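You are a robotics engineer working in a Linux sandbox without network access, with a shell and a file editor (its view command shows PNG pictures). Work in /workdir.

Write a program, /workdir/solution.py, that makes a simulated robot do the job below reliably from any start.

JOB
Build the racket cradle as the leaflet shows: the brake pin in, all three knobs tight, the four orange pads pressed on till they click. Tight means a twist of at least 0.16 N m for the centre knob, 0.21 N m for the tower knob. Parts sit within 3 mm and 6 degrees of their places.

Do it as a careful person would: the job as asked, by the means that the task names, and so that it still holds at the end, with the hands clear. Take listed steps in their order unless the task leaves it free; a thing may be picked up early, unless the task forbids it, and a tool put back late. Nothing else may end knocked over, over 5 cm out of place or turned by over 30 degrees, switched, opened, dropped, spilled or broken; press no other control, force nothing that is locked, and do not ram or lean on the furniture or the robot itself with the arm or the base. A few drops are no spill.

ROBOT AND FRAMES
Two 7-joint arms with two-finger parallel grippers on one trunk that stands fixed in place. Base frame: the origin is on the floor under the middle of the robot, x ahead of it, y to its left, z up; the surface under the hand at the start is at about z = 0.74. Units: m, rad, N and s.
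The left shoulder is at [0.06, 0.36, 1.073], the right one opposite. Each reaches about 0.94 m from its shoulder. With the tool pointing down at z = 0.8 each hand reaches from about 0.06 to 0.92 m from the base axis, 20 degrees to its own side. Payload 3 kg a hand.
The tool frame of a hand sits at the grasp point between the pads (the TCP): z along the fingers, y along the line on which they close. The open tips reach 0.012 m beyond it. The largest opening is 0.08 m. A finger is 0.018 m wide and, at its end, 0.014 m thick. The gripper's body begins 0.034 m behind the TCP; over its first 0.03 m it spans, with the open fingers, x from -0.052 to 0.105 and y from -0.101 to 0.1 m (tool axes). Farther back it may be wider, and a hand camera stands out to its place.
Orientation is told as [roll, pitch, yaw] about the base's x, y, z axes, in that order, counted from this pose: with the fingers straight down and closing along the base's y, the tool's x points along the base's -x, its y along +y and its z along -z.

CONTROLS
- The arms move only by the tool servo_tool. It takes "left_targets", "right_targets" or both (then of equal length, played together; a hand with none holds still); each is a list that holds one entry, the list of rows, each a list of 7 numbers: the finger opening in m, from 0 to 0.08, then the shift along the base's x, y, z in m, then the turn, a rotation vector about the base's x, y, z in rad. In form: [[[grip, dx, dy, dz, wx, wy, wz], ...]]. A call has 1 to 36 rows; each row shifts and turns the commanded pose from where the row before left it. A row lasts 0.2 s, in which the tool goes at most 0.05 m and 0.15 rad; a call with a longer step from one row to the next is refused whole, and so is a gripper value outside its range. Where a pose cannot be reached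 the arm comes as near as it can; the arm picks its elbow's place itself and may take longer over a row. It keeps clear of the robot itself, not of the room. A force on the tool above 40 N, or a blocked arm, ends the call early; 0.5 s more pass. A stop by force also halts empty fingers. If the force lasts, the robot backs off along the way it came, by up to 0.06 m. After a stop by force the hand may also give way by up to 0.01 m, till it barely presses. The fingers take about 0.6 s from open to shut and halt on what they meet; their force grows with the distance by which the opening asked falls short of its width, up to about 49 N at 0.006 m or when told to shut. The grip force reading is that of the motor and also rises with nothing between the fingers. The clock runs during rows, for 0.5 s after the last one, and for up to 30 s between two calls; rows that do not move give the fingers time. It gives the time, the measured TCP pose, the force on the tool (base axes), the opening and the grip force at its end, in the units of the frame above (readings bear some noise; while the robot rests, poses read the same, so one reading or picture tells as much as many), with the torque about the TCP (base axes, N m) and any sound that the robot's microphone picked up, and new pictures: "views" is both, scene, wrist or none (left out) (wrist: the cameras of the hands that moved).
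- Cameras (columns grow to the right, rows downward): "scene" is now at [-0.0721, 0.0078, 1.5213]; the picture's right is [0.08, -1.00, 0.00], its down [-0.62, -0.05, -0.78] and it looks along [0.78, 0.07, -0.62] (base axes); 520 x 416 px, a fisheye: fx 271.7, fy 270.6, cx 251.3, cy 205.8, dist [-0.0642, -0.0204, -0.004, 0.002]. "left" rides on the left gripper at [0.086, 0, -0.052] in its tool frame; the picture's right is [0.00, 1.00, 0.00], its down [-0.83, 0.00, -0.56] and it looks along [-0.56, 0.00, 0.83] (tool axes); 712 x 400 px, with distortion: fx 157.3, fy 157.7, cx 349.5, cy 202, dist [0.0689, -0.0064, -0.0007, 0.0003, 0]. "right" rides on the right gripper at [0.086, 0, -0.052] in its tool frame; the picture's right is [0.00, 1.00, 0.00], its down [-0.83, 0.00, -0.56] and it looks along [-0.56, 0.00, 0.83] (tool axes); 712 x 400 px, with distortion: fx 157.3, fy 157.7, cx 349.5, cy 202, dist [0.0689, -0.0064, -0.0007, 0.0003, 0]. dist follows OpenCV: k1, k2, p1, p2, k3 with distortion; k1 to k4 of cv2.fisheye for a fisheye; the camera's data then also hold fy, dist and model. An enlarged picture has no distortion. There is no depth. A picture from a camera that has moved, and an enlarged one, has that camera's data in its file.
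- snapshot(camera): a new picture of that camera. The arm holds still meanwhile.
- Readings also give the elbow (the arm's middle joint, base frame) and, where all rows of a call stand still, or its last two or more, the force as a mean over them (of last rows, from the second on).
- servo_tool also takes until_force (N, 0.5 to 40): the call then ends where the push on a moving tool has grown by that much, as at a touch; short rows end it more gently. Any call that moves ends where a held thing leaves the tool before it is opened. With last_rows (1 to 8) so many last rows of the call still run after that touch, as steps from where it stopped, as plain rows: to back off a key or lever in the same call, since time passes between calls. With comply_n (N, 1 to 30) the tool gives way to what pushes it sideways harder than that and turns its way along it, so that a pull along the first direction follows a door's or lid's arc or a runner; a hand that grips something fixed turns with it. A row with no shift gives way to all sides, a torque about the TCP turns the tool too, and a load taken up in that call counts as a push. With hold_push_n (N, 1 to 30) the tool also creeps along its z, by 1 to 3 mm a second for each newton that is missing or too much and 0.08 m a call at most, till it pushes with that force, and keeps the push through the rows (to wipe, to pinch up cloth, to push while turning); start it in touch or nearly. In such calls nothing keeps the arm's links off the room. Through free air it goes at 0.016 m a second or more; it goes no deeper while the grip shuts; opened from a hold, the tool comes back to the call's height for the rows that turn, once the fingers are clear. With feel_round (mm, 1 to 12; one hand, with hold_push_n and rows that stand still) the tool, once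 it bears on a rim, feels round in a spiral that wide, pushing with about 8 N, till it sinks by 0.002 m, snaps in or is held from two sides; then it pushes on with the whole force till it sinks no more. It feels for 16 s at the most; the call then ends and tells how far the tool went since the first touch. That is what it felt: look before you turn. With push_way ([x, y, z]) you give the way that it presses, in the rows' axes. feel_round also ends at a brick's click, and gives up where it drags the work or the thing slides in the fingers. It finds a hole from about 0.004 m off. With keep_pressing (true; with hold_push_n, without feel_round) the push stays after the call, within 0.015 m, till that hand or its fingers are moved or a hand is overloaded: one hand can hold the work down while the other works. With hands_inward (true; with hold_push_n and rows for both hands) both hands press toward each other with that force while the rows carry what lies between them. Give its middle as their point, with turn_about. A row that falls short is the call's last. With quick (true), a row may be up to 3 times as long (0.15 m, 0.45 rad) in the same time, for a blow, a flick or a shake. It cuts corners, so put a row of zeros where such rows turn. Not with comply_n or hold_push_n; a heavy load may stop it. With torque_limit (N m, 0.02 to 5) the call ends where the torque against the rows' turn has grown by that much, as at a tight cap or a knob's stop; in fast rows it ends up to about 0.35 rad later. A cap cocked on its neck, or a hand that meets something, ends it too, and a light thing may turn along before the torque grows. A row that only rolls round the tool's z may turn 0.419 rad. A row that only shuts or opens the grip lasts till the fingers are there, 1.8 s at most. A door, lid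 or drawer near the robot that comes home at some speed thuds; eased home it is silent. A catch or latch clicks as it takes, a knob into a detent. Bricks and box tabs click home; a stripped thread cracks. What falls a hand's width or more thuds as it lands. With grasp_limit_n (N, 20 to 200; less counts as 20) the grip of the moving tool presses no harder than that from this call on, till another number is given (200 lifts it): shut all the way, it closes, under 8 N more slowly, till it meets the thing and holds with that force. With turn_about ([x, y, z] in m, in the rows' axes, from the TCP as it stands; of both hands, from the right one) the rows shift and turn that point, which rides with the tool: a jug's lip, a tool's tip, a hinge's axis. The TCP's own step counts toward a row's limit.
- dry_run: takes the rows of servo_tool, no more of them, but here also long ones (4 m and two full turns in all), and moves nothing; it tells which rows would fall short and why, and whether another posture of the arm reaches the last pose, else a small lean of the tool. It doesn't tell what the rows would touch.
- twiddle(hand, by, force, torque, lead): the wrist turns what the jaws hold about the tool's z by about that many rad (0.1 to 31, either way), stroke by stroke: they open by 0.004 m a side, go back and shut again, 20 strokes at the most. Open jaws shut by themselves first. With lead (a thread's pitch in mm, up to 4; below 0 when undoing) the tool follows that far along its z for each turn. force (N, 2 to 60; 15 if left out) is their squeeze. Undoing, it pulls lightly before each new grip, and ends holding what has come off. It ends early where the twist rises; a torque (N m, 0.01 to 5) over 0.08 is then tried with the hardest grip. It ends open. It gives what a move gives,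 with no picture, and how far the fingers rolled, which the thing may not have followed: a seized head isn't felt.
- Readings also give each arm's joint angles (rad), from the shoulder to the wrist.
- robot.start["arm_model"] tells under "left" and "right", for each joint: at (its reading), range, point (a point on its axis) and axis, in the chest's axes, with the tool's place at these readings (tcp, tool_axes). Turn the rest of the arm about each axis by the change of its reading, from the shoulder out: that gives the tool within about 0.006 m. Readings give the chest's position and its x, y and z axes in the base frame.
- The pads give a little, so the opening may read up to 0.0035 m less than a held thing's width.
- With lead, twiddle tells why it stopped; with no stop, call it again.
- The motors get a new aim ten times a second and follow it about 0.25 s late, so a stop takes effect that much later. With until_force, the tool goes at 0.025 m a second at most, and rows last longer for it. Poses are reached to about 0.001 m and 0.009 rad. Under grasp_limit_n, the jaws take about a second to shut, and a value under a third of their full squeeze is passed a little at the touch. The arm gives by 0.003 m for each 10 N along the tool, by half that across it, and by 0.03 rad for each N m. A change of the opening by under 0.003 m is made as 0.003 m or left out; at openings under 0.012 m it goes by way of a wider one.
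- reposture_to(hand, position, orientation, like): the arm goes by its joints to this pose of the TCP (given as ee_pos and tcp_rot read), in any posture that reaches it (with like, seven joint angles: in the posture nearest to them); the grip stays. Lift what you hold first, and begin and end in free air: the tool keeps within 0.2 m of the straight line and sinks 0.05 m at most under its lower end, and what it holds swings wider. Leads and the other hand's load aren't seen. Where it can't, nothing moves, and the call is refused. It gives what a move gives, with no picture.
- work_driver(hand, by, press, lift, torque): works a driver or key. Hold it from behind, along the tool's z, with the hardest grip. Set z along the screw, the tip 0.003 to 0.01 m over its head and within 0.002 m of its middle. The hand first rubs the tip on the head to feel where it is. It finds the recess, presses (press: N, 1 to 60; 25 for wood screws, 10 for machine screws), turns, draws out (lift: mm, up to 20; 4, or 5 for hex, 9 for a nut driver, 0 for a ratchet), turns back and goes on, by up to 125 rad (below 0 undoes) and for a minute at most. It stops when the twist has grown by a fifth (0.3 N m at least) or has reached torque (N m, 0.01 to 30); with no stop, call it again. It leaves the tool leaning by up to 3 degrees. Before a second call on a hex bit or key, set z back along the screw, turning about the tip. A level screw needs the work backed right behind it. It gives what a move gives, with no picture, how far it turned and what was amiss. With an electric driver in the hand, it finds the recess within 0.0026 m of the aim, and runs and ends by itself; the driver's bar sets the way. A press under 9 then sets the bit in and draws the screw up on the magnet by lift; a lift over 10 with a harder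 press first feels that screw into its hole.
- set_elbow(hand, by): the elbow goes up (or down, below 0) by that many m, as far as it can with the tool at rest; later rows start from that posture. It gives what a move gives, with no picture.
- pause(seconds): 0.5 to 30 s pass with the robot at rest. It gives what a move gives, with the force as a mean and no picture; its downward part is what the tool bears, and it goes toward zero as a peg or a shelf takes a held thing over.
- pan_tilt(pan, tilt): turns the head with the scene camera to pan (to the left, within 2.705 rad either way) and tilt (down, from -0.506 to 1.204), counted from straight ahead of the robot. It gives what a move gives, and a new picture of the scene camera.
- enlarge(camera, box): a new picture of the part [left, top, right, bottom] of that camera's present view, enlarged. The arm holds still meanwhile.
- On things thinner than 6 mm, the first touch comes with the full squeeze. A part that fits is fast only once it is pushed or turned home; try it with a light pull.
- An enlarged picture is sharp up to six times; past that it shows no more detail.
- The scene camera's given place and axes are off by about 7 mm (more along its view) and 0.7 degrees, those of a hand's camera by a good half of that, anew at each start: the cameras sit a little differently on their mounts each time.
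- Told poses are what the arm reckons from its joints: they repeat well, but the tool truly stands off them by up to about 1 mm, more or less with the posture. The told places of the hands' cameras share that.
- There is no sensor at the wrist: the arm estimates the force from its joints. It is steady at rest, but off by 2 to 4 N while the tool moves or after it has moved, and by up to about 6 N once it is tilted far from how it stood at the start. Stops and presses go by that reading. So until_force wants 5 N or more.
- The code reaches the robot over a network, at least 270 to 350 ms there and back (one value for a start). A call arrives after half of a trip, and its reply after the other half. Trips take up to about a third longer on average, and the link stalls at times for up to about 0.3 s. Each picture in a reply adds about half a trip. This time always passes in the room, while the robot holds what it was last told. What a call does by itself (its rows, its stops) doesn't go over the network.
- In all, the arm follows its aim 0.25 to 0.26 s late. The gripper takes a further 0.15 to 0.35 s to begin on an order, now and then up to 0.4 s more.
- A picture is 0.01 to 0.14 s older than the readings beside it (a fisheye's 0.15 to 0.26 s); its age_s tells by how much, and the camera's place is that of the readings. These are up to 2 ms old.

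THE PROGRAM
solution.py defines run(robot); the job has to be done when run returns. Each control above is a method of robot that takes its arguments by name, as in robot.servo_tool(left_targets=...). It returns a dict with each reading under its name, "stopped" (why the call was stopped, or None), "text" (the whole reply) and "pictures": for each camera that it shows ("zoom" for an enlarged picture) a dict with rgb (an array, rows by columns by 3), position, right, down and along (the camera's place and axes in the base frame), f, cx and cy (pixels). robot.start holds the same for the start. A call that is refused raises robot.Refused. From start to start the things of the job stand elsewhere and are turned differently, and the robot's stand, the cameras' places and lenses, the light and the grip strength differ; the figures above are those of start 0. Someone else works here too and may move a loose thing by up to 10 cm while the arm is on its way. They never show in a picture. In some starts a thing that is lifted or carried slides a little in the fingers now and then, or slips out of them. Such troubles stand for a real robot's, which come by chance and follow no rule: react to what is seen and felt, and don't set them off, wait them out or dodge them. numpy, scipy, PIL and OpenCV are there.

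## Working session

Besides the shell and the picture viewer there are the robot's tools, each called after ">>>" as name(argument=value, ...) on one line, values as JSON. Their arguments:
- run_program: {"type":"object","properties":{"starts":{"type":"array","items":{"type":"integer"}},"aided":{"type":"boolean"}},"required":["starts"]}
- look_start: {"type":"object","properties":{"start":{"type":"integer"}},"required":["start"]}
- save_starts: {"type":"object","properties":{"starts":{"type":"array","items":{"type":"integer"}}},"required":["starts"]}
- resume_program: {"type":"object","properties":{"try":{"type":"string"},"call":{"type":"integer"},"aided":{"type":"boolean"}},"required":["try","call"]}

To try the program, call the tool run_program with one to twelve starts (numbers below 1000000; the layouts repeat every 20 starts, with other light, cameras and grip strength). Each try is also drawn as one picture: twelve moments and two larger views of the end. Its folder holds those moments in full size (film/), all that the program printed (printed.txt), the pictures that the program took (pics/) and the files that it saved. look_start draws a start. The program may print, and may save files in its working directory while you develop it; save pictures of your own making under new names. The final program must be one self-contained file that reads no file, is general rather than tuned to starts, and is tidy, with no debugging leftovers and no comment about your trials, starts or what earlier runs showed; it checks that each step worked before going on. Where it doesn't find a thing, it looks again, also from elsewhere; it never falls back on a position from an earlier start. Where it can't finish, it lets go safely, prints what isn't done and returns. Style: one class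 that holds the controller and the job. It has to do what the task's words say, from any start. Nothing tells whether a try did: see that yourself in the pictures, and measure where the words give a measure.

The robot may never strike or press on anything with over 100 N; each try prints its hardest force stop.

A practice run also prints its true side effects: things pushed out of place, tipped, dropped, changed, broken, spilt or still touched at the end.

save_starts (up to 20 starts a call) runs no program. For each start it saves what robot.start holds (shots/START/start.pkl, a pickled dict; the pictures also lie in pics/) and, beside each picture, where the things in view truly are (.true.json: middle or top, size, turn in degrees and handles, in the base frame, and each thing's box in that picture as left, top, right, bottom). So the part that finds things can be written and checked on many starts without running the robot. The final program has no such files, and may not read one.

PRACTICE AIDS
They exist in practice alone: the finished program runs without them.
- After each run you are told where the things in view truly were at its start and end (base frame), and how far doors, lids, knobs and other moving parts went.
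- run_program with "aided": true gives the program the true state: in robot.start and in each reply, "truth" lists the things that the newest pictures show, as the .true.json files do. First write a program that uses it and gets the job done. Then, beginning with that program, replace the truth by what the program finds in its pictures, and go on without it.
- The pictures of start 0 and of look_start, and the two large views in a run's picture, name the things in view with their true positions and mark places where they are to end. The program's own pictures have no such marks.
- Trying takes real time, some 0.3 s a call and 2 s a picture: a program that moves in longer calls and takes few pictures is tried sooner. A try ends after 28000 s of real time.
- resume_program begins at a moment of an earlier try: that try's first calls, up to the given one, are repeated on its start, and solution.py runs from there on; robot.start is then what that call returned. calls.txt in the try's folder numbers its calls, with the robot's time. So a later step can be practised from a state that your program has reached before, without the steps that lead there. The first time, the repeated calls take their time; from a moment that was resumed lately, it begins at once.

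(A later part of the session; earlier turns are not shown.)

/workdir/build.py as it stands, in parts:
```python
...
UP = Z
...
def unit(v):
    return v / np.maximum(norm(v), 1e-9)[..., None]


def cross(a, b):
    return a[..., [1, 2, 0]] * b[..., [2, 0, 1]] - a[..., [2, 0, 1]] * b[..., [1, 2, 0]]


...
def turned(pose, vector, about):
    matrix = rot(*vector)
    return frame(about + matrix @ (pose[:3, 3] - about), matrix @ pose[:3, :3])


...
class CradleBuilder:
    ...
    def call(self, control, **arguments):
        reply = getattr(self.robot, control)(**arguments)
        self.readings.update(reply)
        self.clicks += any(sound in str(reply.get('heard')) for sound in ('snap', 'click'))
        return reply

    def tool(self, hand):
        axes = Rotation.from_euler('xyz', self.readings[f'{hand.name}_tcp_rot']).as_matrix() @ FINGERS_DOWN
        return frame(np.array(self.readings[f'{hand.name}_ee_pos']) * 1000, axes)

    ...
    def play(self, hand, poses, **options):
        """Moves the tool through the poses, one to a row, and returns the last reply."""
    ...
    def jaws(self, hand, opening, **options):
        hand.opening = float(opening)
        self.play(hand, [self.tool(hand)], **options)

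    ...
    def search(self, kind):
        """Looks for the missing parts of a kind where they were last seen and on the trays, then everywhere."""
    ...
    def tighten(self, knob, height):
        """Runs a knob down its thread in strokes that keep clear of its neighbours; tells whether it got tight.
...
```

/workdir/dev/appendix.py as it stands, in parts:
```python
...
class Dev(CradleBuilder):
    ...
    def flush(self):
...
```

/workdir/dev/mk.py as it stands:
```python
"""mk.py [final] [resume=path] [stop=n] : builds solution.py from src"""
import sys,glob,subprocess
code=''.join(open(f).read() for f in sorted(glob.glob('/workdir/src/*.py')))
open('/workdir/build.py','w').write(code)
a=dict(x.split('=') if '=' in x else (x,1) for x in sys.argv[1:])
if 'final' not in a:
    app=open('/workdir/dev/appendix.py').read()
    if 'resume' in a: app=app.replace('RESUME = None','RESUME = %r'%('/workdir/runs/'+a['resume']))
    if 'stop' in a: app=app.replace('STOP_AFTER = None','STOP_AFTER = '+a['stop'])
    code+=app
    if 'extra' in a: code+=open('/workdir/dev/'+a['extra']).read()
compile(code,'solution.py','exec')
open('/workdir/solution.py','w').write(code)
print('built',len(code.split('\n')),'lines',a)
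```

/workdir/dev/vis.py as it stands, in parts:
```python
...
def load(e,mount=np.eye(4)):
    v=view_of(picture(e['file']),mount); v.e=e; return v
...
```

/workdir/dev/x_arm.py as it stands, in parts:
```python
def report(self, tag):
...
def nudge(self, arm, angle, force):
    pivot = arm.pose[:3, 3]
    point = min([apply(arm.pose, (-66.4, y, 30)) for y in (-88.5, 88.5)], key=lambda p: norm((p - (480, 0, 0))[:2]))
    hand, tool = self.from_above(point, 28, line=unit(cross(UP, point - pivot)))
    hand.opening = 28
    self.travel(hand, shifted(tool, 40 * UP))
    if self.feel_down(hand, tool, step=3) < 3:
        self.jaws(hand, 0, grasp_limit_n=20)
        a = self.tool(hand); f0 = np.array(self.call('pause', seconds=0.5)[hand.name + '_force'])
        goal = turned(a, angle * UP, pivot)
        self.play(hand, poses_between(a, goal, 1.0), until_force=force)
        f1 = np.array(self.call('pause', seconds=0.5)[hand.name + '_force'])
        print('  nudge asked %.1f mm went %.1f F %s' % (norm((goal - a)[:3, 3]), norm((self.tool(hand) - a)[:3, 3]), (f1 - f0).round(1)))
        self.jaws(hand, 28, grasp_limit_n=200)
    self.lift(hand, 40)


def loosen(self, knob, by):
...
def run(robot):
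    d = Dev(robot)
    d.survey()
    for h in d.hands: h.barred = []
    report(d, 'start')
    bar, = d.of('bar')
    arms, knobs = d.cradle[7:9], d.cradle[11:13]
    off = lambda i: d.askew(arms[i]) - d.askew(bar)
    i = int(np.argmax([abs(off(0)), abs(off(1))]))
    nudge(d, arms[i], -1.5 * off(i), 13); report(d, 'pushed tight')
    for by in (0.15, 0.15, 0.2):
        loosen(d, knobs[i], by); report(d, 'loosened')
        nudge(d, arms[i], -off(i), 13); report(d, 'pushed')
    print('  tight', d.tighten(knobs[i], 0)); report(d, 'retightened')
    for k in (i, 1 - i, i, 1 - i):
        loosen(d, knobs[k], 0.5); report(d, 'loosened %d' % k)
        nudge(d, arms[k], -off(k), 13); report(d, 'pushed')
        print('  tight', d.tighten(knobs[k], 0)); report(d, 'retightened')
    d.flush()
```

```bash
cd /workdir; cat runs/039_start85/printed.txt; grep -v "track\|find_cradle" runs/039_start85/log.txt | sed -n 1,110p | cut -c1-260
```

```text
start | base 425.4 145.1 128.28 bar -3.07 arms-bar ['0.16', '2.60'] | base:128 bar:-55 arm:125 support:122 arm:-52 support:-57
  nudge asked 7.5 mm went 0.4 F [-0.1  1.8 -0.4]
pushed tight | base 425.8 144.9 128.26 bar -2.90 arms-bar ['0.21', '2.65'] | base:128 bar:-55 arm:125 support:122 arm:-52 support:-57
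  loosen 0.15 ['fingers rolled: -0.157'] None w 45.2
loosened | base 425.8 145.0 128.29 bar -2.55 arms-bar ['0.30', '2.29'] | base:128 bar:-54 arm:126 support:122 arm:-52 support:-57
  nudge asked 4.4 mm went 2.0 F [-1.6 -7.1  2.7]
pushed | base 425.8 145.0 128.26 bar -2.84 arms-bar ['0.22', '2.50'] | base:128 bar:-55 arm:125 support:122 arm:-52 support:-58
  loosen 0.15 ['fingers rolled: -0.157'] None w 46.1
loosened | base 425.5 145.0 128.28 bar -2.71 arms-bar ['0.29', '2.12'] | base:128 bar:-54 arm:126 support:122 arm:-52 support:-57
  nudge asked 4.1 mm went 1.9 F [-2.2 -8.   1.3]
pushed | base 426.0 145.0 128.24 bar -2.75 arms-bar ['0.26', '2.28'] | base:128 bar:-55 arm:126 support:122 arm:-53 support:-58
  loosen 0.2 ['fingers rolled: -0.209'] None w 47.1
loosened | base 425.7 144.8 128.28 bar -2.64 arms-bar ['0.28', '1.86'] | base:128 bar:-54 arm:126 support:122 arm:-52 support:-57
  nudge asked 3.6 mm went 1.2 F [-3.  -3.8  3.4]
pushed | base 426.0 144.9 128.23 bar -2.80 arms-bar ['0.21', '2.02'] | base:128 bar:-55 arm:126 support:122 arm:-53 support:-58
  tight True
retightened | base 425.8 144.8 128.29 bar -2.80 arms-bar ['0.13', '1.80'] | base:128 bar:-55 arm:125 support:122 arm:-53 support:-58
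  loosen 0.5 ['fingers rolled: -0.506'] None w 45.1
loosened 1 | base 425.5 145.0 128.30 bar -2.45 arms-bar ['0.48', '1.63'] | base:128 bar:-54 arm:126 support:123 arm:-52 support:-57
  nudge asked 3.1 mm went 1.4 F [ 1.4 -5.5  0.8]
pushed | base 425.8 144.9 128.22 bar -2.63 arms-bar ['0.37', '1.86'] | base:128 bar:-54 arm:126 support:122 arm:-53 support:-58
  tight True
retightened | base 425.7 145.2 128.19 bar -2.96 arms-bar ['0.33', '1.67'] | base:128 bar:-55 arm:125 support:122 arm:-53 support:-58
  loosen 0.5 ['fingers rolled: -0.506'] None w 47.8
loosened 0 | base 425.3 145.1 128.18 bar -2.62 arms-bar ['0.28', '1.77'] | base:128 bar:-54 arm:126 support:122 arm:-53 support:-58
  nudge asked 0.5 mm went 0.5 F [ 2.3  0.6 -0.2]
pushed | base 425.6 145.4 128.16 bar -2.48 arms-bar ['0.14', '1.50'] | base:128 bar:-54 arm:126 support:122 arm:-53 support:-58
  tight True
retightened | base 425.1 145.1 128.13 bar -2.33 arms-bar ['0.07', '1.79'] | base:128 bar:-54 arm:126 support:122 arm:-52 support:-57
  loosen 0.5 ['fingers rolled: -0.506'] None w 45.1
loosened 1 | base 425.4 145.2 128.19 bar -2.17 arms-bar ['0.06', '1.80'] | base:128 bar:-54 arm:126 support:123 arm:-52 support:-57
  nudge asked 3.5 mm went 1.2 F [-1.2 -6.   2.1]
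pushed | base 425.7 145.1 128.23 bar -2.22 arms-bar ['0.10', '1.56'] | base:128 bar:-54 arm:126 support:123 arm:-53 support:-58
  tight True
retightened | base 425.5 145.4 128.18 bar -2.72 arms-bar ['0.09', '1.57'] | base:128 bar:-55 arm:125 support:122 arm:-53 support:-58
  loosen 0.5 ['fingers rolled: -0.506'] None w 47.5
loosened 0 | base 425.1 145.4 128.13 bar -2.10 arms-bar ['0.11', '1.58'] | base:128 bar:-54 arm:126 support:123 arm:-52 support:-57
  nudge asked 0.2 mm went 0.1 F [-0.1  0.  -0.1]
pushed | base 425.1 144.8 128.17 bar -2.13 arms-bar ['0.19', '1.51'] | base:128 bar:-54 arm:126 support:123 arm:-52 support:-58
  tight True
retightened | base 425.2 145.6 128.21 bar -2.49 arms-bar ['0.31', '1.52'] | base:128 bar:-54 arm:126 support:122 arm:-53 support:-58
resumed from /workdir/runs/035_start85/state_0651.pkl 0.00029999999999995455
> flatten tower knob(331.5 274.6 872.9 | yaw 40.6 lean 0.5) s0.79
> flatten tower knob(517.1 13.1 873.2 | yaw -3.5 lean 0.6) s0.85
  #652 t1652 servo_t l 5  (433.0 98.7 964.4 | yaw -44.9 slant 17.2) w45.5 F[0, 0, 1] Tz0.23 q3 0.23 ey308  
REPORT start | base 425.4 145.1 128.28 bar -3.07 arms-bar ['0.16', '2.60'] | base:128 bar:-55 arm:125 support:122 arm:-52 support:-57
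> from_above [408.2, 12.8, 881.5] 28
< from_above [left, (408.2 12.8 881.5 | yaw -0.0 slant 0.0)] 
#655 t1656 servo_t l 6  (407.6 12.7 930.6 | yaw -0.0 slant 0.2) w27.6 F[-1, 1, 2] Tz0.04 q3 0.30 ey294  
#656 t1657 servo_t l 1  (408.3 11.9 921.5 | yaw -0.2 slant 0.2) w27.6 F[0, 1, 4] Tz0.15 q3 0.29 ey291  
#657 t1661 servo_t l 14 {'until_force': 7.0} (408.0 13.4 880.3 | yaw 0.1 slant 0.5) w27.6 F[1, 0, 1] Tz0.08 q3 0.28 ey278  
#658 t1663 servo_t l 1 {'grasp_limit_n': 20} (408.3 12.5 881.4 | yaw -0.0 slant 0.5) w11.8 F[0, -5, 1] Tz0.10 q3 0.28 ey278  
#660 t1667 servo_t l 8 {'until_force': 13} (408.1 13.0 881.6 | yaw -3.3 slant 0.6) w11.8 F[0, -2, 0] Tz0.09 q3 0.29 ey279 stopped in row 8 (left hand): TOUCH 
#662 t1670 servo_t l 1 {'grasp_limit_n': 200} (407.8 13.9 881.1 | yaw -3.4 slant 0.2) w27.8 F[-1, -1, 0] Tz0.19 q3 0.29 ey279  
#663 t1671 servo_t l 4  (407.9 13.7 920.4 | yaw -3.4 slant 0.2) w27.8 F[-1, 0, 0] Tz0.10 q3 0.30 ey292  
  #664 t1672 servo_t l 1  (407.8 13.7 927.8 | yaw -3.4 slant 0.2) w27.8 F[-1, 0, 0] Tz-0.06 q3 0.30 ey294  
  #665 t1674 servo_t l 4  (471.7 139.8 988.0 | yaw -3.1 slant 0.3) w27.8 F[-1, 0, -1] Tz0.22 q3 0.16 ey335  
  TRUE knob (518, 14, 882) y-85 t0; knob (333, 275, 882) y38 t0; block (511, 23, 826) y-54 t0; ring (426, 145, 784) y-156 t0; pin (392, 189, 793) y-62 t4
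REPORT pushed tight | base 425.8 144.9 128.26 bar -2.90 arms-bar ['0.21', '2.65'] | base:128 bar:-55 arm:125 support:122 arm:-52 support:-57
> from_above [517.4, 13.7, 889.5] 47 [0, 0.15] [-0.8, -0.6, -0.0]
< from_above [left, (517.4 13.7 889.5 | yaw -60.0 slant 0.0)] 
#668 t1678 servo_t l 7  (517.3 14.2 935.2 | yaw -60.2 slant 0.2) w46.8 F[0, 1, 1] Tz0.23 q3 0.26 ey280  
#669 t1679 servo_t l 1  (517.6 14.0 915.2 | yaw -60.0 slant 0.3) w46.8 F[-2, -1, 1] Tz0.24 q3 0.25 ey276  
#670 t1682 servo_t l 11 {'until_force': 7.0} (517.6 14.3 889.0 | yaw -60.0 slant 0.1) w46.8 F[-2, 1, 2] Tz0.05 q3 0.24 ey269  
#671 t1688 twiddle l 0 {'by': -0.15, 'force': 40, 'torque': 0.6, 'lead': -1.0} (517.7 14.3 889.6 | yaw -51.6 slant 0.2) w45.2 F[-2, -2, 3] Tz0.09 q3 0.22 ey268  fingers rolled: -0.157 | strokes: 1
#672 t1688 servo_t l 1  (517.7 14.3 889.6 | yaw -51.6 slant 0.2) w45.2 F[-2, -1, 3] Tz0.09 q3 0.22 ey268  
#673 t1690 servo_t l 3  (517.3 14.3 913.8 | yaw -51.6 slant 0.2) w45.2 F[-2, -1, 1] Tz0.12 q3 0.23 ey274  
  #674 t1691 servo_t l 1  (518.0 13.4 936.8 | yaw -51.7 slant 0.3) w45.2 F[-2, 0, 1] Tz0.05 q3 0.23 ey278  
  #675 t1692 servo_t l 3  (431.9 97.5 964.3 | yaw -44.7 slant 16.8) w45.2 F[2, -1, 1] Tz0.12 q3 0.23 ey308  
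  TRUE knob (518, 14, 882) y-77 t0; arm (349, 249, 879) y126 t0; support (507, 31, 888) y-57 t0; block (511, 23, 826) y-53 t0; support (343, 257, 888) y122 t0; bar (425, 144, 839) y-54 t0; knob (332, 274, 882) y38 t0; block (338, 265, 826) y126 t0; arm (500, 3
REPORT loosened | base 425.8 145.0 128.29 bar -2.55 arms-bar ['0.30', '2.29'] | base:128 bar:-54 arm:126 support:122 arm:-52 support:-57
> from_above [409.7, 13.0, 881.4] 28
< from_above [left, (409.7 13.0 881.4 | yaw -0.0 slant 0.0)] 
#678 t1697 servo_t l 6  (409.8 12.4 930.0 | yaw 0.2 slant 0.1) w28.2 F[-2, 1, 1] Tz0.11 q3 0.29 ey293  
#679 t1698 servo_t l 1  (409.3 13.1 922.2 | yaw -0.1 slant 0.2) w28.2 F[-2, 0, 2] Tz0.21 q3 0.28 ey291  
#680 t1701 servo_t l 14 {'until_force': 7.0} (409.8 12.8 881.4 | yaw -0.1 slant 0.2) w28.2 F[0, 1, 2] Tz0.19 q3 0.27 ey277  
#681 t1703 servo_t l 1 {'grasp_limit_n': 20} (409.7 12.3 881.7 | yaw -0.1 slant 0.1) w11.8 F[0, -3, 3] Tz0.14 q3 0.27 ey277  
#683 t1706 servo_t l 5 {'until_force': 13} (409.3 13.6 883.1 | yaw -2.5 slant 0.4) w11.8 F[-2, -10, 6] Tz0.14 q3 0.28 ey279  
#685 t1710 servo_t l 1 {'grasp_limit_n': 200} (409.2 13.5 882.7 | yaw -2.5 slant 0.3) w27.8 F[0, 1, 2] Tz0.12 q3 0.28 ey279  
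#686 t1711 servo_t l 4  (409.4 17.9 921.1 | yaw -2.5 slant 0.1) w27.8 F[0, 1, -2] Tz0.14 q3 0.29 ey293  
  #687 t1712 servo_t l 1  (409.5 18.0 927.2 | yaw -2.5 slant 0.2) w27.8 F[0, 1, 1] Tz0.02 q3 0.29 ey295  
  #688 t1714 servo_t l 4  (471.0 140.7 988.6 | yaw -2.6 slant 0.2) w27.8 F[0, 0, 3] Tz0.12 q3 0.14 ey335  
  TRUE arm (499, 39, 879) y-52 t0; support (506, 31, 888) y-58 t0; block (338, 266, 826) y125 t0; knob (332, 275, 882) y38 t0
REPORT pushed | base 425.8 145.0 128.26 bar -2.84 arms-bar ['0.22', '2.50'] | base:128 bar:-55 arm:125 support:122 arm:-52 support:-58
> from_above [517.3, 14.2, 889.6] 47 [0, 0.15] [-0.8, -0.6, -0.0]
< from_above [left, (517.3 14.2 889.6 | yaw -60.0 slant 0.0)] 
#691 t1718 servo_t l 7  (517.0 13.5 934.7 | yaw -60.2 slant 0.1) w46.8 F[-1, -1, 1] Tz0.15 q3 0.24 ey279  
#692 t1719 servo_t l 1  (517.8 14.1 914.8 | yaw -59.9 slant 0.2) w46.8 F[-1, 0, 1] Tz0.23 q3 0.24 ey275  
#693 t1722 servo_t l 11 {'until_force': 7.0} (517.6 14.4 889.2 | yaw -60.0 slant 0.2) w46.8 F[0, 2, 1] Tz0.17 q3 0.23 ey269  
#694 t1728 twiddle l 0 {'by': -0.15, 'force': 40, 'torque': 0.6, 'lead': -1.0} (517.8 14.6 889.5 | yaw -51.1 slant 0.2) w46.1 F[-1, 0, 1] Tz0.17 q3 0.20 ey267  fingers rolled: -0.157 | strokes: 1
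#695 t1729 servo_t l 1  (517.8 14.6 889.5 | yaw -51.1 slant 0.2) w46.1 F[-1, 0, 1] Tz0.18 q3 0.20 ey267  
#696 t1730 servo_t l 3  (517.6 14.9 914.1 | yaw -51.1 slant 0.2) w46.1 F[0, -2, 0] Tz0.00 q3 0.21 ey273  
  #697 t1731 servo_t l 1  (517.3 14.9 936.0 | yaw -51.1 slant 0.2) w46.1 F[-1, -1, 1] Tz0.28 q3 0.22 ey278  
  #698 t1733 servo_t l 3  (432.3 97.2 965.5 | yaw -45.0 slant 17.0) w46.1 F[0, 1, 1] Tz0.15 q3 0.21 ey307  
  TRUE block (338, 265, 826) y125 t0; support (343, 258, 888) y122 t0; knob (518, 14, 882) y-73 t0; arm (349, 250, 879) y126 t0
REPORT loosened | base 425.5 145.0 128.28 bar -2.71 arms-bar ['0.29', '2.12'] | base:128 bar:-54 arm:126 support:122 arm:-52 support:-57
> from_above [408.8, 13.5, 881.8] 28
< from_above [left, (408.8 13.5 881.8 | yaw -0.0 slant 0.0)] 
#701 t1737 servo_t l 6  (408.5 13.1 929.8 | yaw -0.0 slant 0.2) w28.1 F[-1, 0, 1] Tz0.13 q3 0.27 ey293  
#702 t1738 servo_t l 1  (409.5 13.1 921.9 | yaw -0.2 slant 0.3) w28.1 F[0, -2, 0] Tz0.12 q3 0.27 ey291  
#703 t1742 servo_t l 14 {'until_force': 7.0} (409.6 13.3 880.9 | yaw -0.2 slant 0.3) w28.1 F[1, 1, 2] Tz0.11 q3 0.26 ey277  
#704 t1744 servo_t l 1 {'grasp_limit_n': 20} (409.5 12.9 881.3 | yaw -0.2 slant 0.2) w11.8 F[1, -2, 1] Tz0.09 q3 0.26 ey277  
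#706 t1747 servo_t l 5 {'until_force': 13} (409.5 13.9 882.8 | yaw -1.8 slant 0.5) w11.8 F[-1, -10, 3] Tz0.00 q3 0.27 ey278  
#708 t1750 servo_t l 1 {'grasp_limit_n': 200} (409.5 13.7 882.5 | yaw -1.9 slant 0.5) w27.8 F[-2, -1, 1] Tz-0.02 q3 0.27 ey278  
#709 t1752 servo_t l 4  (409.3 17.9 920.9 | yaw -1.9 slant 0.3) w27.8 F[0, -2, 0] Tz0.08 q3 0.28 ey292  
  #710 t1753 servo_t l 1  (409.5 18.1 928.0 | yaw -1.9 slant 0.3) w27.8 F[0, -2, 2] Tz0.09 q3 0.28 ey295  
  #711 t1755 servo_t l 4  (471.1 139.9 987.8 | yaw -2.0 slant 0.3) w27.8 F[-3, 1, 2] Tz0.02 q3 0.14 ey336  
  TRUE arm (499, 39, 879) y-53 t0; support (507, 31, 888) y-58 t0; arm (350, 250, 879) y126 t0
REPORT pushed | base 426.0 145.0 128.24 bar -2.75 arms-bar ['0.26', '2.28'] | base:128 bar:-55 arm:126 support:122 arm:-53 support:-58
> from_above [517.6, 14.5, 890.0] 47 [0, 0.20] [-0.8, -0.6, -0.0]
< from_above [left, (517.6 14.5 890.0 | yaw -60.0 slant 0.0)] 
#714 t1760 servo_t l 7  (517.6 14.7 934.7 | yaw -59.9 slant 0.2) w46.8 F[0, 2, 0] Tz0.03 q3 0.23 ey278  
#715 t1761 servo_t l 1  (517.6 14.8 915.9 | yaw -59.9 slant 0.4) w46.8 F[-1, 0, 1] Tz0.09 q3 0.23 ey274  
#716 t1764 servo_t l 11 {'until_force': 7.0} (517.6 14.9 889.1 | yaw -60.0 slant 0.2) w46.8 F[0, 0, 2] Tz0.01 q3 0.22 ey268  
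#717 t1770 twiddle l 0 {'by': -0.2, 'force': 40, 'torque': 0.6, 'lead': -1.0} (517.5 15.1 889.3 | yaw -48.6 slant 0.2) w47.1 F[-1, 1, 3] Tz0.16 q3 0.19 ey266  fingers rolled: -0.209 | strokes: 1
#718 t1771 servo_t l 1  (517.5 15.1 889.3 | yaw -48.6 slant 0.2) w47.1 F[-2, 1, 2] Tz0.17 q3 0.19 ey266  
#719 t1772 servo_t l 3  (517.5 15.4 913.7 | yaw -48.5 slant 0.2) w47.1 F[-2, 0, 2] Tz0.23 q3 0.20 ey272  
  #720 t1773 servo_t l 1  (517.5 15.4 936.6 | yaw -48.5 slant 0.1) w47.1 F[-1, 0, 0] Tz0.08 q3 0.21 ey277  
  #721 t1775 servo_t l 3  (433.3 97.4 964.7 | yaw -45.2 slant 16.8) w47.1 F[-1, 2, 2] Tz0.07 q3 0.20 ey307  
  TRUE knob (518, 14, 882) y-70 t0
REPORT loosened | base 425.7 144.8 128.28 bar -2.64 arms-bar ['0.28', '1.86'] | base:128 bar:-54 arm:126 support:122 arm:-52 support:-57
> from_above [409.1, 13.7, 881.8] 28
< from_above [left, (409.1 13.7 881.8 | yaw -0.0 slant 0.0)] 
#724 t1779 servo_t l 6  (409.1 14.6 929.9 | yaw 0.3 slant 0.2) w28.1 F[-1, -1, 0] Tz0.12 q3 0.26 ey294  
#725 t1780 servo_t l 1  (409.3 13.4 922.0 | yaw -0.2 slant 0.3) w28.1 F[0, 0, 2] Tz0.18 q3 0.26 ey291  
#726 t1784 servo_t l 14 {'until_force': 7.0} (409.6 13.3 881.5 | yaw 0.1 slant 0.0) w28.1 F[0, 1, 1] Tz-0.05 q3 0.25 ey277  
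#727 t1786 servo_t l 1 {'grasp_limit_n': 20} (409.4 13.1 881.7 | yaw 0.1 slant 0.1) w11.8 F[0, -3, 1] Tz-0.06 q3 0.26 ey277  
#729 t1788 servo_t l 4 {'until_force': 13} (409.0 14.1 883.0 | yaw -1.4 slant 0.4) w11.8 F[-3, -9, 6] Tz0.04 q3 0.26 ey278  
#731 t1792 servo_t l 1 {'grasp_limit_n': 200} (409.1 13.7 882.4 | yaw -1.5 slant 0.3) w27.8 F[-1, 0, 1] Tz0.00 q3 0.26 ey278  
#732 t1793 servo_t l 4  (409.6 17.3 921.1 | yaw -1.5 slant 0.1) w27.8 F[-2, 0, 2] Tz0.06 q3 0.27 ey292  
  #733 t1794 servo_t l 1  (409.4 17.5 928.3 | yaw -1.5 slant 0.1) w27.8 F[0, 0, 2] Tz0.11 q3 0.27 ey294  
  #734 t1796 servo_t l 4  (471.7 141.9 988.3 | yaw -1.8 slant 0.2) w27.8 F[-3, 0, 0] Tz0.18 q3 0.12 ey336  
  TRUE knob (518, 14, 882) y-71 t0
REPORT pushed | base 426.0 144.9 128.23 bar -2.80 arms-bar ['0.21', '2.02'] | base:128 bar:-55 arm:126 support:122 arm:-53 support:-58
> tighten tower knob(517.5 13.6 873.7 | yaw -3.5 lean 0.4) s0.85 0
  > from_above [517.5, 13.5, 889.7] 46.41 [0.0, -0.5, -1.0, -1.5, -2.0] [-0.8, -0.6, -0.0]
  < from_above [left, (517.5 13.5 889.7 | yaw -0.0 slant 0.0)] 
  #737 t1800 servo_t l 4  (516.9 12.7 934.9 | yaw 0.3 slant 0.1) w46.8 F[-1, 1, 1] Tz0.13 q3 0.20 ey276  
  #738 t1801 servo_t l 1  (517.6 14.1 914.3 | yaw -0.3 slant 0.0) w46.8 F[-1, -1, 0] Tz0.20 q3 0.19 ey272  
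  #739 t1803 servo_t l 4 {'until_force': 7.0} (518.4 13.2 900.6 | yaw 0.2 slant 0.0) w46.8 F[0, 2, 1] Tz0.12 q3 0.19 ey268  
  #740 t1804 servo_t l 5 {'until_force': 7.0} (516.8 14.3 889.5 | yaw -0.3 slant 0.0) w46.8 F[1, 0, 2] Tz0.17 q3 0.19 ey266  
  #741 t1818 twiddle l 0 {'by': 2.0, 'force': 25, 'torque': 0.4, 'lead': 1.0} (517.2 13.7 889.6 | yaw -12.9 slant 0.1) w46.3 F[0, 1, 0] Tz0.16 q3 0.22 ey268 the twist at the wrist rose to the torque asked for fingers rolled: 0.175 | strokes: 2
  #742 t1819 servo_t l 1  (517.2 13.7 889.6 | yaw -12.9 slant 0.1) w46.3 F[0, 1, 0] Tz0.16 q3 0.22 ey268  
  #743 t1821 servo_t l 3  (517.1 13.8 914.2 | yaw -12.9 slant 0.1) w46.3 F[0, 0, 0] Tz0.06 q3 0.23 ey274  
< tighten True 
  #744 t1822 servo_t l 1  (517.4 13.5 935.7 | yaw -12.9 slant 0.1) w46.3 F[-1, 2, -1] Tz0.04 q3 0.23 ey278  
  #745 t1824 servo_t l 3  (468.8 125.4 987.6 | yaw -13.0 slant 0.3) w46.3 F[-1, 0, 2] Tz0.00 q3 0.19 ey331  
  TRUE pin (392, 189, 793) y-63 t4; knob (518, 14, 882) y-81 t0
REPORT retightened | base 425.8 144.8 128.29 bar -2.80 arms-bar ['0.13', '1.80'] | base:128 bar:-55 arm:125 support:122 arm:-53 support:-58
> from_above [517.6, 14.1, 889.6] 47 [0, 0.50] [-0.8, -0.6, -0.0]
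< from_above [left, (517.6 14.1 889.6 | yaw -60.0 slant 0.0)] 
```

```bash
cd /workdir; grep -v "track\|find_cradle" runs/039_start85/log.txt | sed -n 110,260p | grep "twiddle\|TRUE\|REPORT\|until_force': 13\|grasp_limit_n': 20}" | cut -c1-300; python - <<'EOF'
import pickle
S=pickle.load(open('/workdir/runs/039_start85/shots.pkl','rb'))
for e in S:
    print(e['call'],[(t['name'][:7],t['yaw'],t['tilt'],t['centre']) for t in e['truth'] if t['name'] in('tower knob',)])
print(S[0]['truth'][0])
EOF
```

```text
#751 t1838 twiddle l 0 {'by': -0.5, 'force': 40, 'torque': 0.6, 'lead': -1.0} (518.7 14.9 889.0 | yaw -31.4 slant 0.3) w45.1 F[0, 2, 2] Tz0.13 q3 0.18 ey265  fingers rolled: -0.506 | strokes: 1
  TRUE knob (331, 274, 882) y38 t0; knob (518, 15, 882) y-53 t0; block (511, 24, 826) y-53 t0; support (343, 258, 888) y123 t0; block (337, 265, 826) y126 t0
REPORT loosened 1 | base 425.5 145.0 128.30 bar -2.45 arms-bar ['0.48', '1.63'] | base:128 bar:-54 arm:126 support:123 arm:-52 support:-57
#761 t1854 servo_t l 1 {'grasp_limit_n': 20} (409.9 12.8 880.2 | yaw -0.0 slant 0.2) w11.8 F[0, 0, 2] Tz0.27 q3 0.26 ey276  
#763 t1857 servo_t l 4 {'until_force': 13} (409.3 13.9 880.6 | yaw -1.7 slant 0.3) w11.8 F[1, -6, 2] Tz0.36 q3 0.26 ey277  
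  TRUE knob (518, 14, 882) y-53 t0; bar (425, 145, 839) y-54 t0
REPORT pushed | base 425.8 144.9 128.22 bar -2.63 arms-bar ['0.37', '1.86'] | base:128 bar:-54 arm:126 support:122 arm:-53 support:-58
  #775 t1890 twiddle l 0 {'by': 2.0, 'force': 25, 'torque': 0.4, 'lead': 1.0} (517.9 13.7 888.9 | yaw -18.8 slant 0.2) w47.6 F[1, 0, 1] Tz0.18 q3 0.24 ey269 the twist at the wrist rose to the torque asked for fingers rolled: 0.733 | strokes: 2
  TRUE block (510, 23, 826) y-54 t0; knob (517, 14, 882) y-84 t0
REPORT retightened | base 425.7 145.2 128.19 bar -2.96 arms-bar ['0.33', '1.67'] | base:128 bar:-55 arm:125 support:122 arm:-53 support:-58
#786 t1917 twiddle r 0 {'by': -0.5, 'force': 40, 'torque': 0.6, 'lead': -1.0} (331.3 275.2 887.5 | yaw 148.4 slant 0.1) w47.8 F[0, 0, 0] Tz-0.04 q3 0.27 ey-140  fingers rolled: -0.506 | strokes: 1
  TRUE knob (332, 275, 882) y66 t0; arm (500, 39, 879) y-53 t0; knob (518, 14, 882) y-83 t0
REPORT loosened 0 | base 425.3 145.1 128.18 bar -2.62 arms-bar ['0.28', '1.77'] | base:128 bar:-54 arm:126 support:122 arm:-53 support:-58
#796 t1933 servo_t r 1 {'grasp_limit_n': 20} (297.5 170.4 880.3 | yaw 89.7 slant 0.3) w11.8 F[1, 0, 1] Tz-0.05 q3 0.15 ey-192  
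#798 t1935 servo_t r 1 {'until_force': 13} (297.3 170.0 880.1 | yaw 89.8 slant 0.3) w11.8 F[3, 1, 1] Tz0.01 q3 0.15 ey-192  
  TRUE knob (332, 274, 882) y66 t0; ring (425, 145, 784) y-157 t0; block (511, 24, 826) y-54 t0; block (338, 266, 826) y126 t0
REPORT pushed | base 425.6 145.4 128.16 bar -2.48 arms-bar ['0.14', '1.50'] | base:128 bar:-54 arm:126 support:122 arm:-53 support:-58
  #810 t1967 twiddle r 0 {'by': 2.0, 'force': 25, 'torque': 0.4, 'lead': 1.0} (332.3 274.6 890.4 | yaw 154.6 slant 0.1) w45.2 F[0, 0, -1] Tz-0.03 q3 -0.01 ey-126 the twist at the wrist rose to the torque asked for fingers rolled: 0.192 | strokes: 2
  TRUE knob (519, 15, 882) y-83 t0; block (512, 24, 826) y-53 t0; knob (331, 274, 882) y42 t0
REPORT retightened | base 425.1 145.1 128.13 bar -2.33 arms-bar ['0.07', '1.79'] | base:128 bar:-54 arm:126 support:122 arm:-52 support:-57
#820 t1989 twiddle r 0 {'by': -0.5, 'force': 40, 'torque': 0.6, 'lead': -1.0} (519.1 14.8 888.9 | yaw -31.5 slant 0.2) w45.1 F[-1, -1, -1] Tz0.02 q3 0.07 ey-243  fingers rolled: -0.506 | strokes: 1
  TRUE knob (519, 15, 882) y-54 t0; support (342, 257, 888) y123 t0; arm (348, 249, 879) y126 t0; support (508, 32, 888) y-57 t0; arm (500, 40, 879) y-52 t0
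REPORT loosened 1 | base 425.4 145.2 128.19 bar -2.17 arms-bar ['0.06', '1.80'] | base:128 bar:-54 arm:126 support:123 arm:-52 support:-57
#830 t2006 servo_t r 1 {'grasp_limit_n': 20} (408.8 12.9 880.1 | yaw -0.0 slant 0.2) w11.8 F[-1, 0, 0] Tz0.15 q3 0.18 ey-262  
#832 t2009 servo_t r 4 {'until_force': 13} (408.7 14.0 880.3 | yaw -1.6 slant 0.1) w11.8 F[-2, -7, 2] Tz0.10 q3 0.18 ey-261  
  TRUE arm (500, 40, 879) y-53 t0; support (508, 32, 888) y-58 t0
REPORT pushed | base 425.7 145.1 128.23 bar -2.22 arms-bar ['0.10', '1.56'] | base:128 bar:-54 arm:126 support:123 arm:-53 support:-58
  #844 t2046 twiddle r 0 {'by': 2.0, 'force': 25, 'torque': 0.4, 'lead': 1.0} (517.5 14.2 888.0 | yaw 159.5 slant 0.1) w48.2 F[0, 0, 0] Tz0.00 q3 0.03 ey-240 the twist at the wrist rose to the torque asked for fingers rolled: 0.716 | strokes: 2
  TRUE knob (332, 275, 882) y41 t0
REPORT retightened | base 425.5 145.4 128.18 bar -2.72 arms-bar ['0.09', '1.57'] | base:128 bar:-55 arm:125 support:122 arm:-53 support:-58
#854 t2067 twiddle r 0 {'by': -0.5, 'force': 40, 'torque': 0.6, 'lead': -1.0} (331.1 273.5 888.7 | yaw 148.7 slant 0.2) w47.5 F[-1, 0, 0] Tz-0.08 q3 0.31 ey-143  fingers rolled: -0.506 | strokes: 1
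  TRUE knob (519, 15, 882) y-80 t0; knob (331, 274, 882) y70 t0; arm (501, 40, 879) y-52 t0
REPORT loosened 0 | base 425.1 145.4 128.13 bar -2.10 arms-bar ['0.11', '1.58'] | base:128 bar:-54 arm:126 support:123 arm:-52 support:-57
#864 t2083 servo_t r 1 {'grasp_limit_n': 20} (297.9 169.1 881.3 | yaw 89.9 slant 0.0) w11.8 F[-1, -1, -1] Tz-0.04 q3 0.20 ey-196  
#866 t2085 servo_t r 1 {'until_force': 13} (297.8 169.1 881.2 | yaw 89.9 slant 0.0) w11.8 F[-1, -1, -1] Tz-0.04 q3 0.20 ey-196  
REPORT pushed | base 425.1 144.8 128.17 bar -2.13 arms-bar ['0.19', '1.51'] | base:128 bar:-54 arm:126 support:123 arm:-52 support:-58
654 [('tower k', -86.0, 0, [0.517, 0.013, 0.882]), ('tower k', 37.0, 0, [0.333, 0.275, 0.882])]
667 [('tower k', -85.0, 0, [0.518, 0.014, 0.882]), ('tower k', 38.0, 0, [0.333, 0.275, 0.882])]
677 [('tower k', -77.0, 0, [0.518, 0.014, 0.882]), ('tower k', 38.0, 0, [0.332, 0.274, 0.882])]
690 [('tower k', -77.0, 0, [0.518, 0.014, 0.882]), ('tower k', 38.0, 0, [0.332, 0.275, 0.882])]
700 [('tower k', -73.0, 0, [0.518, 0.014, 0.882]), ('tower k', 38.0, 0, [0.332, 0.274, 0.882])]
713 [('tower k', -73.0, 0, [0.518, 0.014, 0.882]), ('tower k', 38.0, 0, [0.332, 0.275, 0.882])]
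723 [('tower k', -70.0, 0, [0.518, 0.014, 0.882]), ('tower k', 38.0, 0, [0.332, 0.274, 0.882])]
736 [('tower k', -71.0, 0, [0.518, 0.014, 0.882]), ('tower k', 38.0, 0, [0.332, 0.275, 0.882])]
747 [('tower k', -81.0, 0, [0.518, 0.014, 0.882]), ('tower k', 38.0, 0, [0.332, 0.275, 0.882])]
757 [('tower k', -53.0, 0, [0.518, 0.015, 0.882]), ('tower k', 38.0, 0, [0.331, 0.274, 0.882])]
770 [('tower k', -53.0, 0, [0.518, 0.014, 0.882]), ('tower k', 38.0, 0, [0.332, 0.275, 0.882])]
781 [('tower k', -84.0, 0, [0.517, 0.014, 0.882]), ('tower k', 38.0, 0, [0.333, 0.275, 0.882])]
792 [('tower k', -83.0, 0, [0.518, 0.014, 0.882]), ('tower k', 66.0, 0, [0.332, 0.275, 0.882])]
805 [('tower k', -83.0, 0, [0.518, 0.014, 0.882]), ('tower k', 66.0, 0, [0.332, 0.274, 0.882])]
816 [('tower k', -83.0, 0, [0.519, 0.015, 0.882]), ('tower k', 42.0, 0, [0.331, 0.274, 0.882])]
826 [('tower k', -54.0, 0, [0.519, 0.015, 0.882]), ('tower k', 42.0, 0, [0.331, 0.274, 0.882])]
839 [('tower k', -54.0, 0, [0.519, 0.015, 0.882]), ('tower k', 42.0, 0, [0.331, 0.274, 0.882])]
850 [('tower k', -81.0, 0, [0.518, 0.014, 0.882]), ('tower k', 41.0, 0, [0.332, 0.275, 0.882])]
860 [('tower k', -80.0, 0, [0.519, 0.015, 0.882]), ('tower k', 70.0, 0, [0.331, 0.274, 0.882])]
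873 [('tower k', -80.0, 0, [0.519, 0.015, 0.882]), ('tower k', 70.0, 0, [0.331, 0.274, 0.882])]
884 [('tower k', -81.0, 0, [0.518, 0.014, 0.882]), ('tower k', 37.0, 0, [0.332, 0.274, 0.882])]
{'name': 'cradle base', 'centre': [0.425, 0.145, 0.78], 'size': [0.2, 0.12, 0.079], 'yaw': 128.0, 'tilt': 0, 'foot_top_z': [0.74, 0.819]}
```

```bash
cd /workdir; export OMP_NUM_THREADS=1 OPENBLAS_NUM_THREADS=1
python - <<'EOF'
s=open('/workdir/dev/x_arm.py').read()
a=s.index("        goal = turned(a, angle * UP, pivot)"); b=s.index("        self.jaws(hand, 28, grasp_limit_n=200)")
s=s[:a]+'''        way = unit(cross(UP, point - pivot)) * np.sign(angle); out = []
        for k in range(int(np.ceil(abs(angle) * 110.6 / 1.5))):
            self.play(hand, [turned(self.tool(hand), np.sign(angle) * 1.5 / 110.6 * UP, pivot)])
            f1 = np.array(self.call('pause', seconds=0.5)[hand.name + '_force'])
            d = (self.tool(hand) - a)[:3, 3]
            out.append('%.1f(z%.1f):%.1fN' % (d @ way, d[2], -(f1 - f0) @ way))
            if -(f1 - f0) @ way > force: break
        print('  nudge asked %.1f mm' % (abs(angle) * 110.6), ' '.join(out))
'''+s[b:]
a=s.index("    nudge(d, arms[i], -1.5 * off(i), 13)")
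s=s[:a]+'''    for by, push in ((0.5, -0.07), (0.5, 0.05), (1.0, -0.05), (2.0, 0.05)):
        loosen(d, knobs[i], by); report(d, 'loosened')
        nudge(d, arms[i], push, 12); report(d, 'pushed')
    nudge(d, arms[i], -off(i), 12); report(d, 'pushed')
    print('  tight', d.tighten(knobs[i], 0)); report(d, 'retightened')
    d.flush()
'''
open('/workdir/dev/x_arm.py','w').write(s)
EOF
python dev/mk.py extra=x_arm.py
```

```text
built 2579 lines {'extra': 'x_arm.py'}
```

>>> resume_program(try="035_start85", call=651, aided=true)

```text
start 85: the program ran to its end; ended at 1921 s after 153 calls; force stops 0; side effects: none; picture: runs/040_start85/film.png
truly, at the start (base frame, m): cradle base middle [0.426, 0.144, 0.78], turned 128.0 degrees; thrust ring middle [0.583, -0.217, 0.752], turned -159.0 degrees; turntable bar middle [0.639, 0.141, 0.79], turned -96.0 degrees; brake pin middle [0.418, -0.158, 0.757], turned -69.0 degrees; tower block middle [0.53, -0.149, 0.773], turned -90.0 degrees; shoulder arm middle [0.61, 0.49, 0.776], turned 176.0 degrees; head support middle [0.393, 0.523, 0.775], turned -95.0 degrees; tower block middle [0.548, -0.305, 0.773], turned 32.0 degrees; shoulder arm middle [0.486, 0.568, 0.776], turned -12.0 degrees; head support middle [0.471, 0.392, 0.775], turned 60.0 degrees; centre knob middle [0.602, -0.14, 0.757], turned 90.0 degrees; tower knob middle [0.364, -0.273, 0.757], turned -29.0 degrees; shoulder pad middle [0.364, -0.115, 0.761], turned -79.0 degrees; shoulder pad middle [0.478, -0.251, 0.761], turned 0.0 degrees; tower knob middle [0.418, -0.257, 0.757], turned 0.0 degrees; shoulder pad middle [0.49, -0.207, 0.761], turned 175.0 degrees
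truly, at the end (base frame, m): cradle base middle [0.425, 0.145, 0.78], turned 128.0 degrees; thrust ring middle [0.426, 0.145, 0.784], turned -156.0 degrees; turntable bar middle [0.425, 0.144, 0.839], turned -55.0 degrees; brake pin middle [0.393, 0.189, 0.793], turned -63.0 degrees; tower block middle [0.51, 0.023, 0.826], turned -54.0 degrees; shoulder arm middle [0.35, 0.25, 0.879], turned 125.0 degrees; head support middle [0.344, 0.258, 0.888], turned 122.0 degrees; tower block middle [0.339, 0.266, 0.826], turned 125.0 degrees; shoulder arm middle [0.499, 0.039, 0.879], turned -55.0 degrees; head support middle [0.505, 0.031, 0.888], turned -55.0 degrees; centre knob middle [0.425, 0.145, 0.81], turned 65.0 degrees; tower knob middle [0.517, 0.014, 0.882], turned -86.0 degrees; shoulder pad middle [0.364, -0.115, 0.761], turned -79.0 degrees; shoulder pad middle [0.478, -0.251, 0.761], turned 0.0 degrees; tower knob middle [0.333, 0.275, 0.882], turned 38.0 degrees; shoulder pad middle [0.49, -0.207, 0.761], turned 175.0 degrees
start | base 425.6 145.1 128.30 bar -3.09 arms-bar ['0.23', '2.55'] | base:128 bar:-55 arm:125 support:122 arm:-52 support:-57
  loosen 0.5 ['fingers rolled: -0.506'] None w 45.2
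loosened | base 425.7 144.6 128.21 bar -2.69 arms-bar ['0.22', '2.73'] | base:128 bar:-54 arm:126 support:122 arm:-52 support:-57
  nudge asked 7.7 mm 0.2(z0.3):4.6N 0.9(z1.0):7.4N 1.5(z1.0):7.0N 3.2(z1.5):10.9N 4.6(z1.7):10.9N 5.6(z1.6):11.1N
pushed | base 425.9 145.0 128.33 bar -2.75 arms-bar ['0.27', '0.50'] | base:128 bar:-55 arm:126 support:122 arm:-55 support:-60
  loosen 0.5 ['fingers rolled: -0.506'] None w 48.1
loosened | base 425.5 145.1 128.18 bar -2.60 arms-bar ['0.33', '0.11'] | base:128 bar:-54 arm:126 support:122 arm:-55 support:-58
  nudge asked 5.5 mm 2.3(z-0.3):1.6N 3.3(z-0.2):2.3N 5.1(z-0.2):1.6N 7.0(z-0.3):3.3N
pushed | base 425.8 145.0 128.22 bar -2.94 arms-bar ['0.29', '2.45'] | base:128 bar:-55 arm:125 support:122 arm:-52 support:-54
  loosen 1.0 ['fingers rolled: -0.995'] None w 47.3
loosened | base 426.0 145.1 128.24 bar -2.86 arms-bar ['0.38', '2.56'] | base:128 bar:-55 arm:125 support:122 arm:-52 support:-54
  nudge asked 5.5 mm 1.0(z-0.2):-0.4N 2.7(z-0.2):1.0N 4.1(z-0.3):0.5N 5.5(z-0.2):0.6N
pushed | base 426.0 145.1 128.22 bar -2.83 arms-bar ['0.32', '-0.70'] | base:128 bar:-55 arm:126 support:122 arm:-55 support:-58
  loosen 2.0 ['fingers rolled: -2.007'] None w 46.1
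loosened | base 425.8 145.1 128.25 bar -2.90 arms-bar ['0.38', '-0.94'] | base:128 bar:-55 arm:125 support:122 arm:-55 support:-57
  nudge asked 5.5 mm 1.4(z-0.2):1.6N 2.8(z0.2):0.4N 4.0(z0.1):0.5N 5.8(z0.2):0.9N
pushed | base 426.1 145.0 128.21 bar -2.95 arms-bar ['0.36', '2.31'] | base:128 bar:-55 arm:125 support:122 arm:-52 support:-53
  nudge asked 4.5 mm 1.4(z0.2):1.3N 2.8(z0.2):1.0N 4.1(z0.2):0.5N
pushed | base 426.0 144.7 128.24 bar -2.81 arms-bar ['0.35', '0.34'] | base:128 bar:-55 arm:125 support:122 arm:-54 support:-55
  tight True
retightened | base 425.6 145.3 128.32 bar -2.98 arms-bar ['0.55', '-0.04'] | base:128 bar:-55 arm:125 support:122 arm:-55 support:-55
```

```bash
cd /workdir; export OMP_NUM_THREADS=1 OPENBLAS_NUM_THREADS=1
python - <<'EOF'
import re,glob
for d in sorted(glob.glob('/workdir/runs/035_start*')):
    L=open(d+'/log.txt').read().split('\n')
    i=max(k for k,l in enumerate(L) if l.strip().startswith('> square_up'))
    b=None; out=[]
    for l in L[i:]:
        m=re.search(r'< track True (base|bar)\(.*yaw ([-\d.]+)',l)
        if m:
            if m[1]=='base': b=float(m[2])
            else: out.append('%.1f'%((float(m[2])-b+90)%180-90))
        if "until_force': 15" in l: out.append('['+re.search(r'F\[.*?\]',l)[0]+(' STOP' if 'TOUCH' in l else '')+']')
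    print(d[-7:],' '.join(out))
EOF
```

```text
start62 -0.8 [F[-1, 1, -1]] -0.3
start67 -2.5 [F[2, 1, -1]] -0.5
start73 -0.3
start78 -2.2 [F[-2, 1, 1]] -0.1
start84 -2.0 [F[1, 0, -1]] -0.5
start85 -2.5 [F[-1, 0, -1]] 0.0
start86 -1.5 [F[-1, 0, 1]] 0.1
start94 -0.6 [F[1, 6, 1]] -0.7 [F[4, 7, 0]] -0.6 [F[0, 4, 0]]
start95 -1.3 [F[1, -2, 0]] -0.7 [F[-2, -4, 3]] -0.7 [F[1, 0, 0]]
start96 0.0
start97 0.5
start99 -0.4
```

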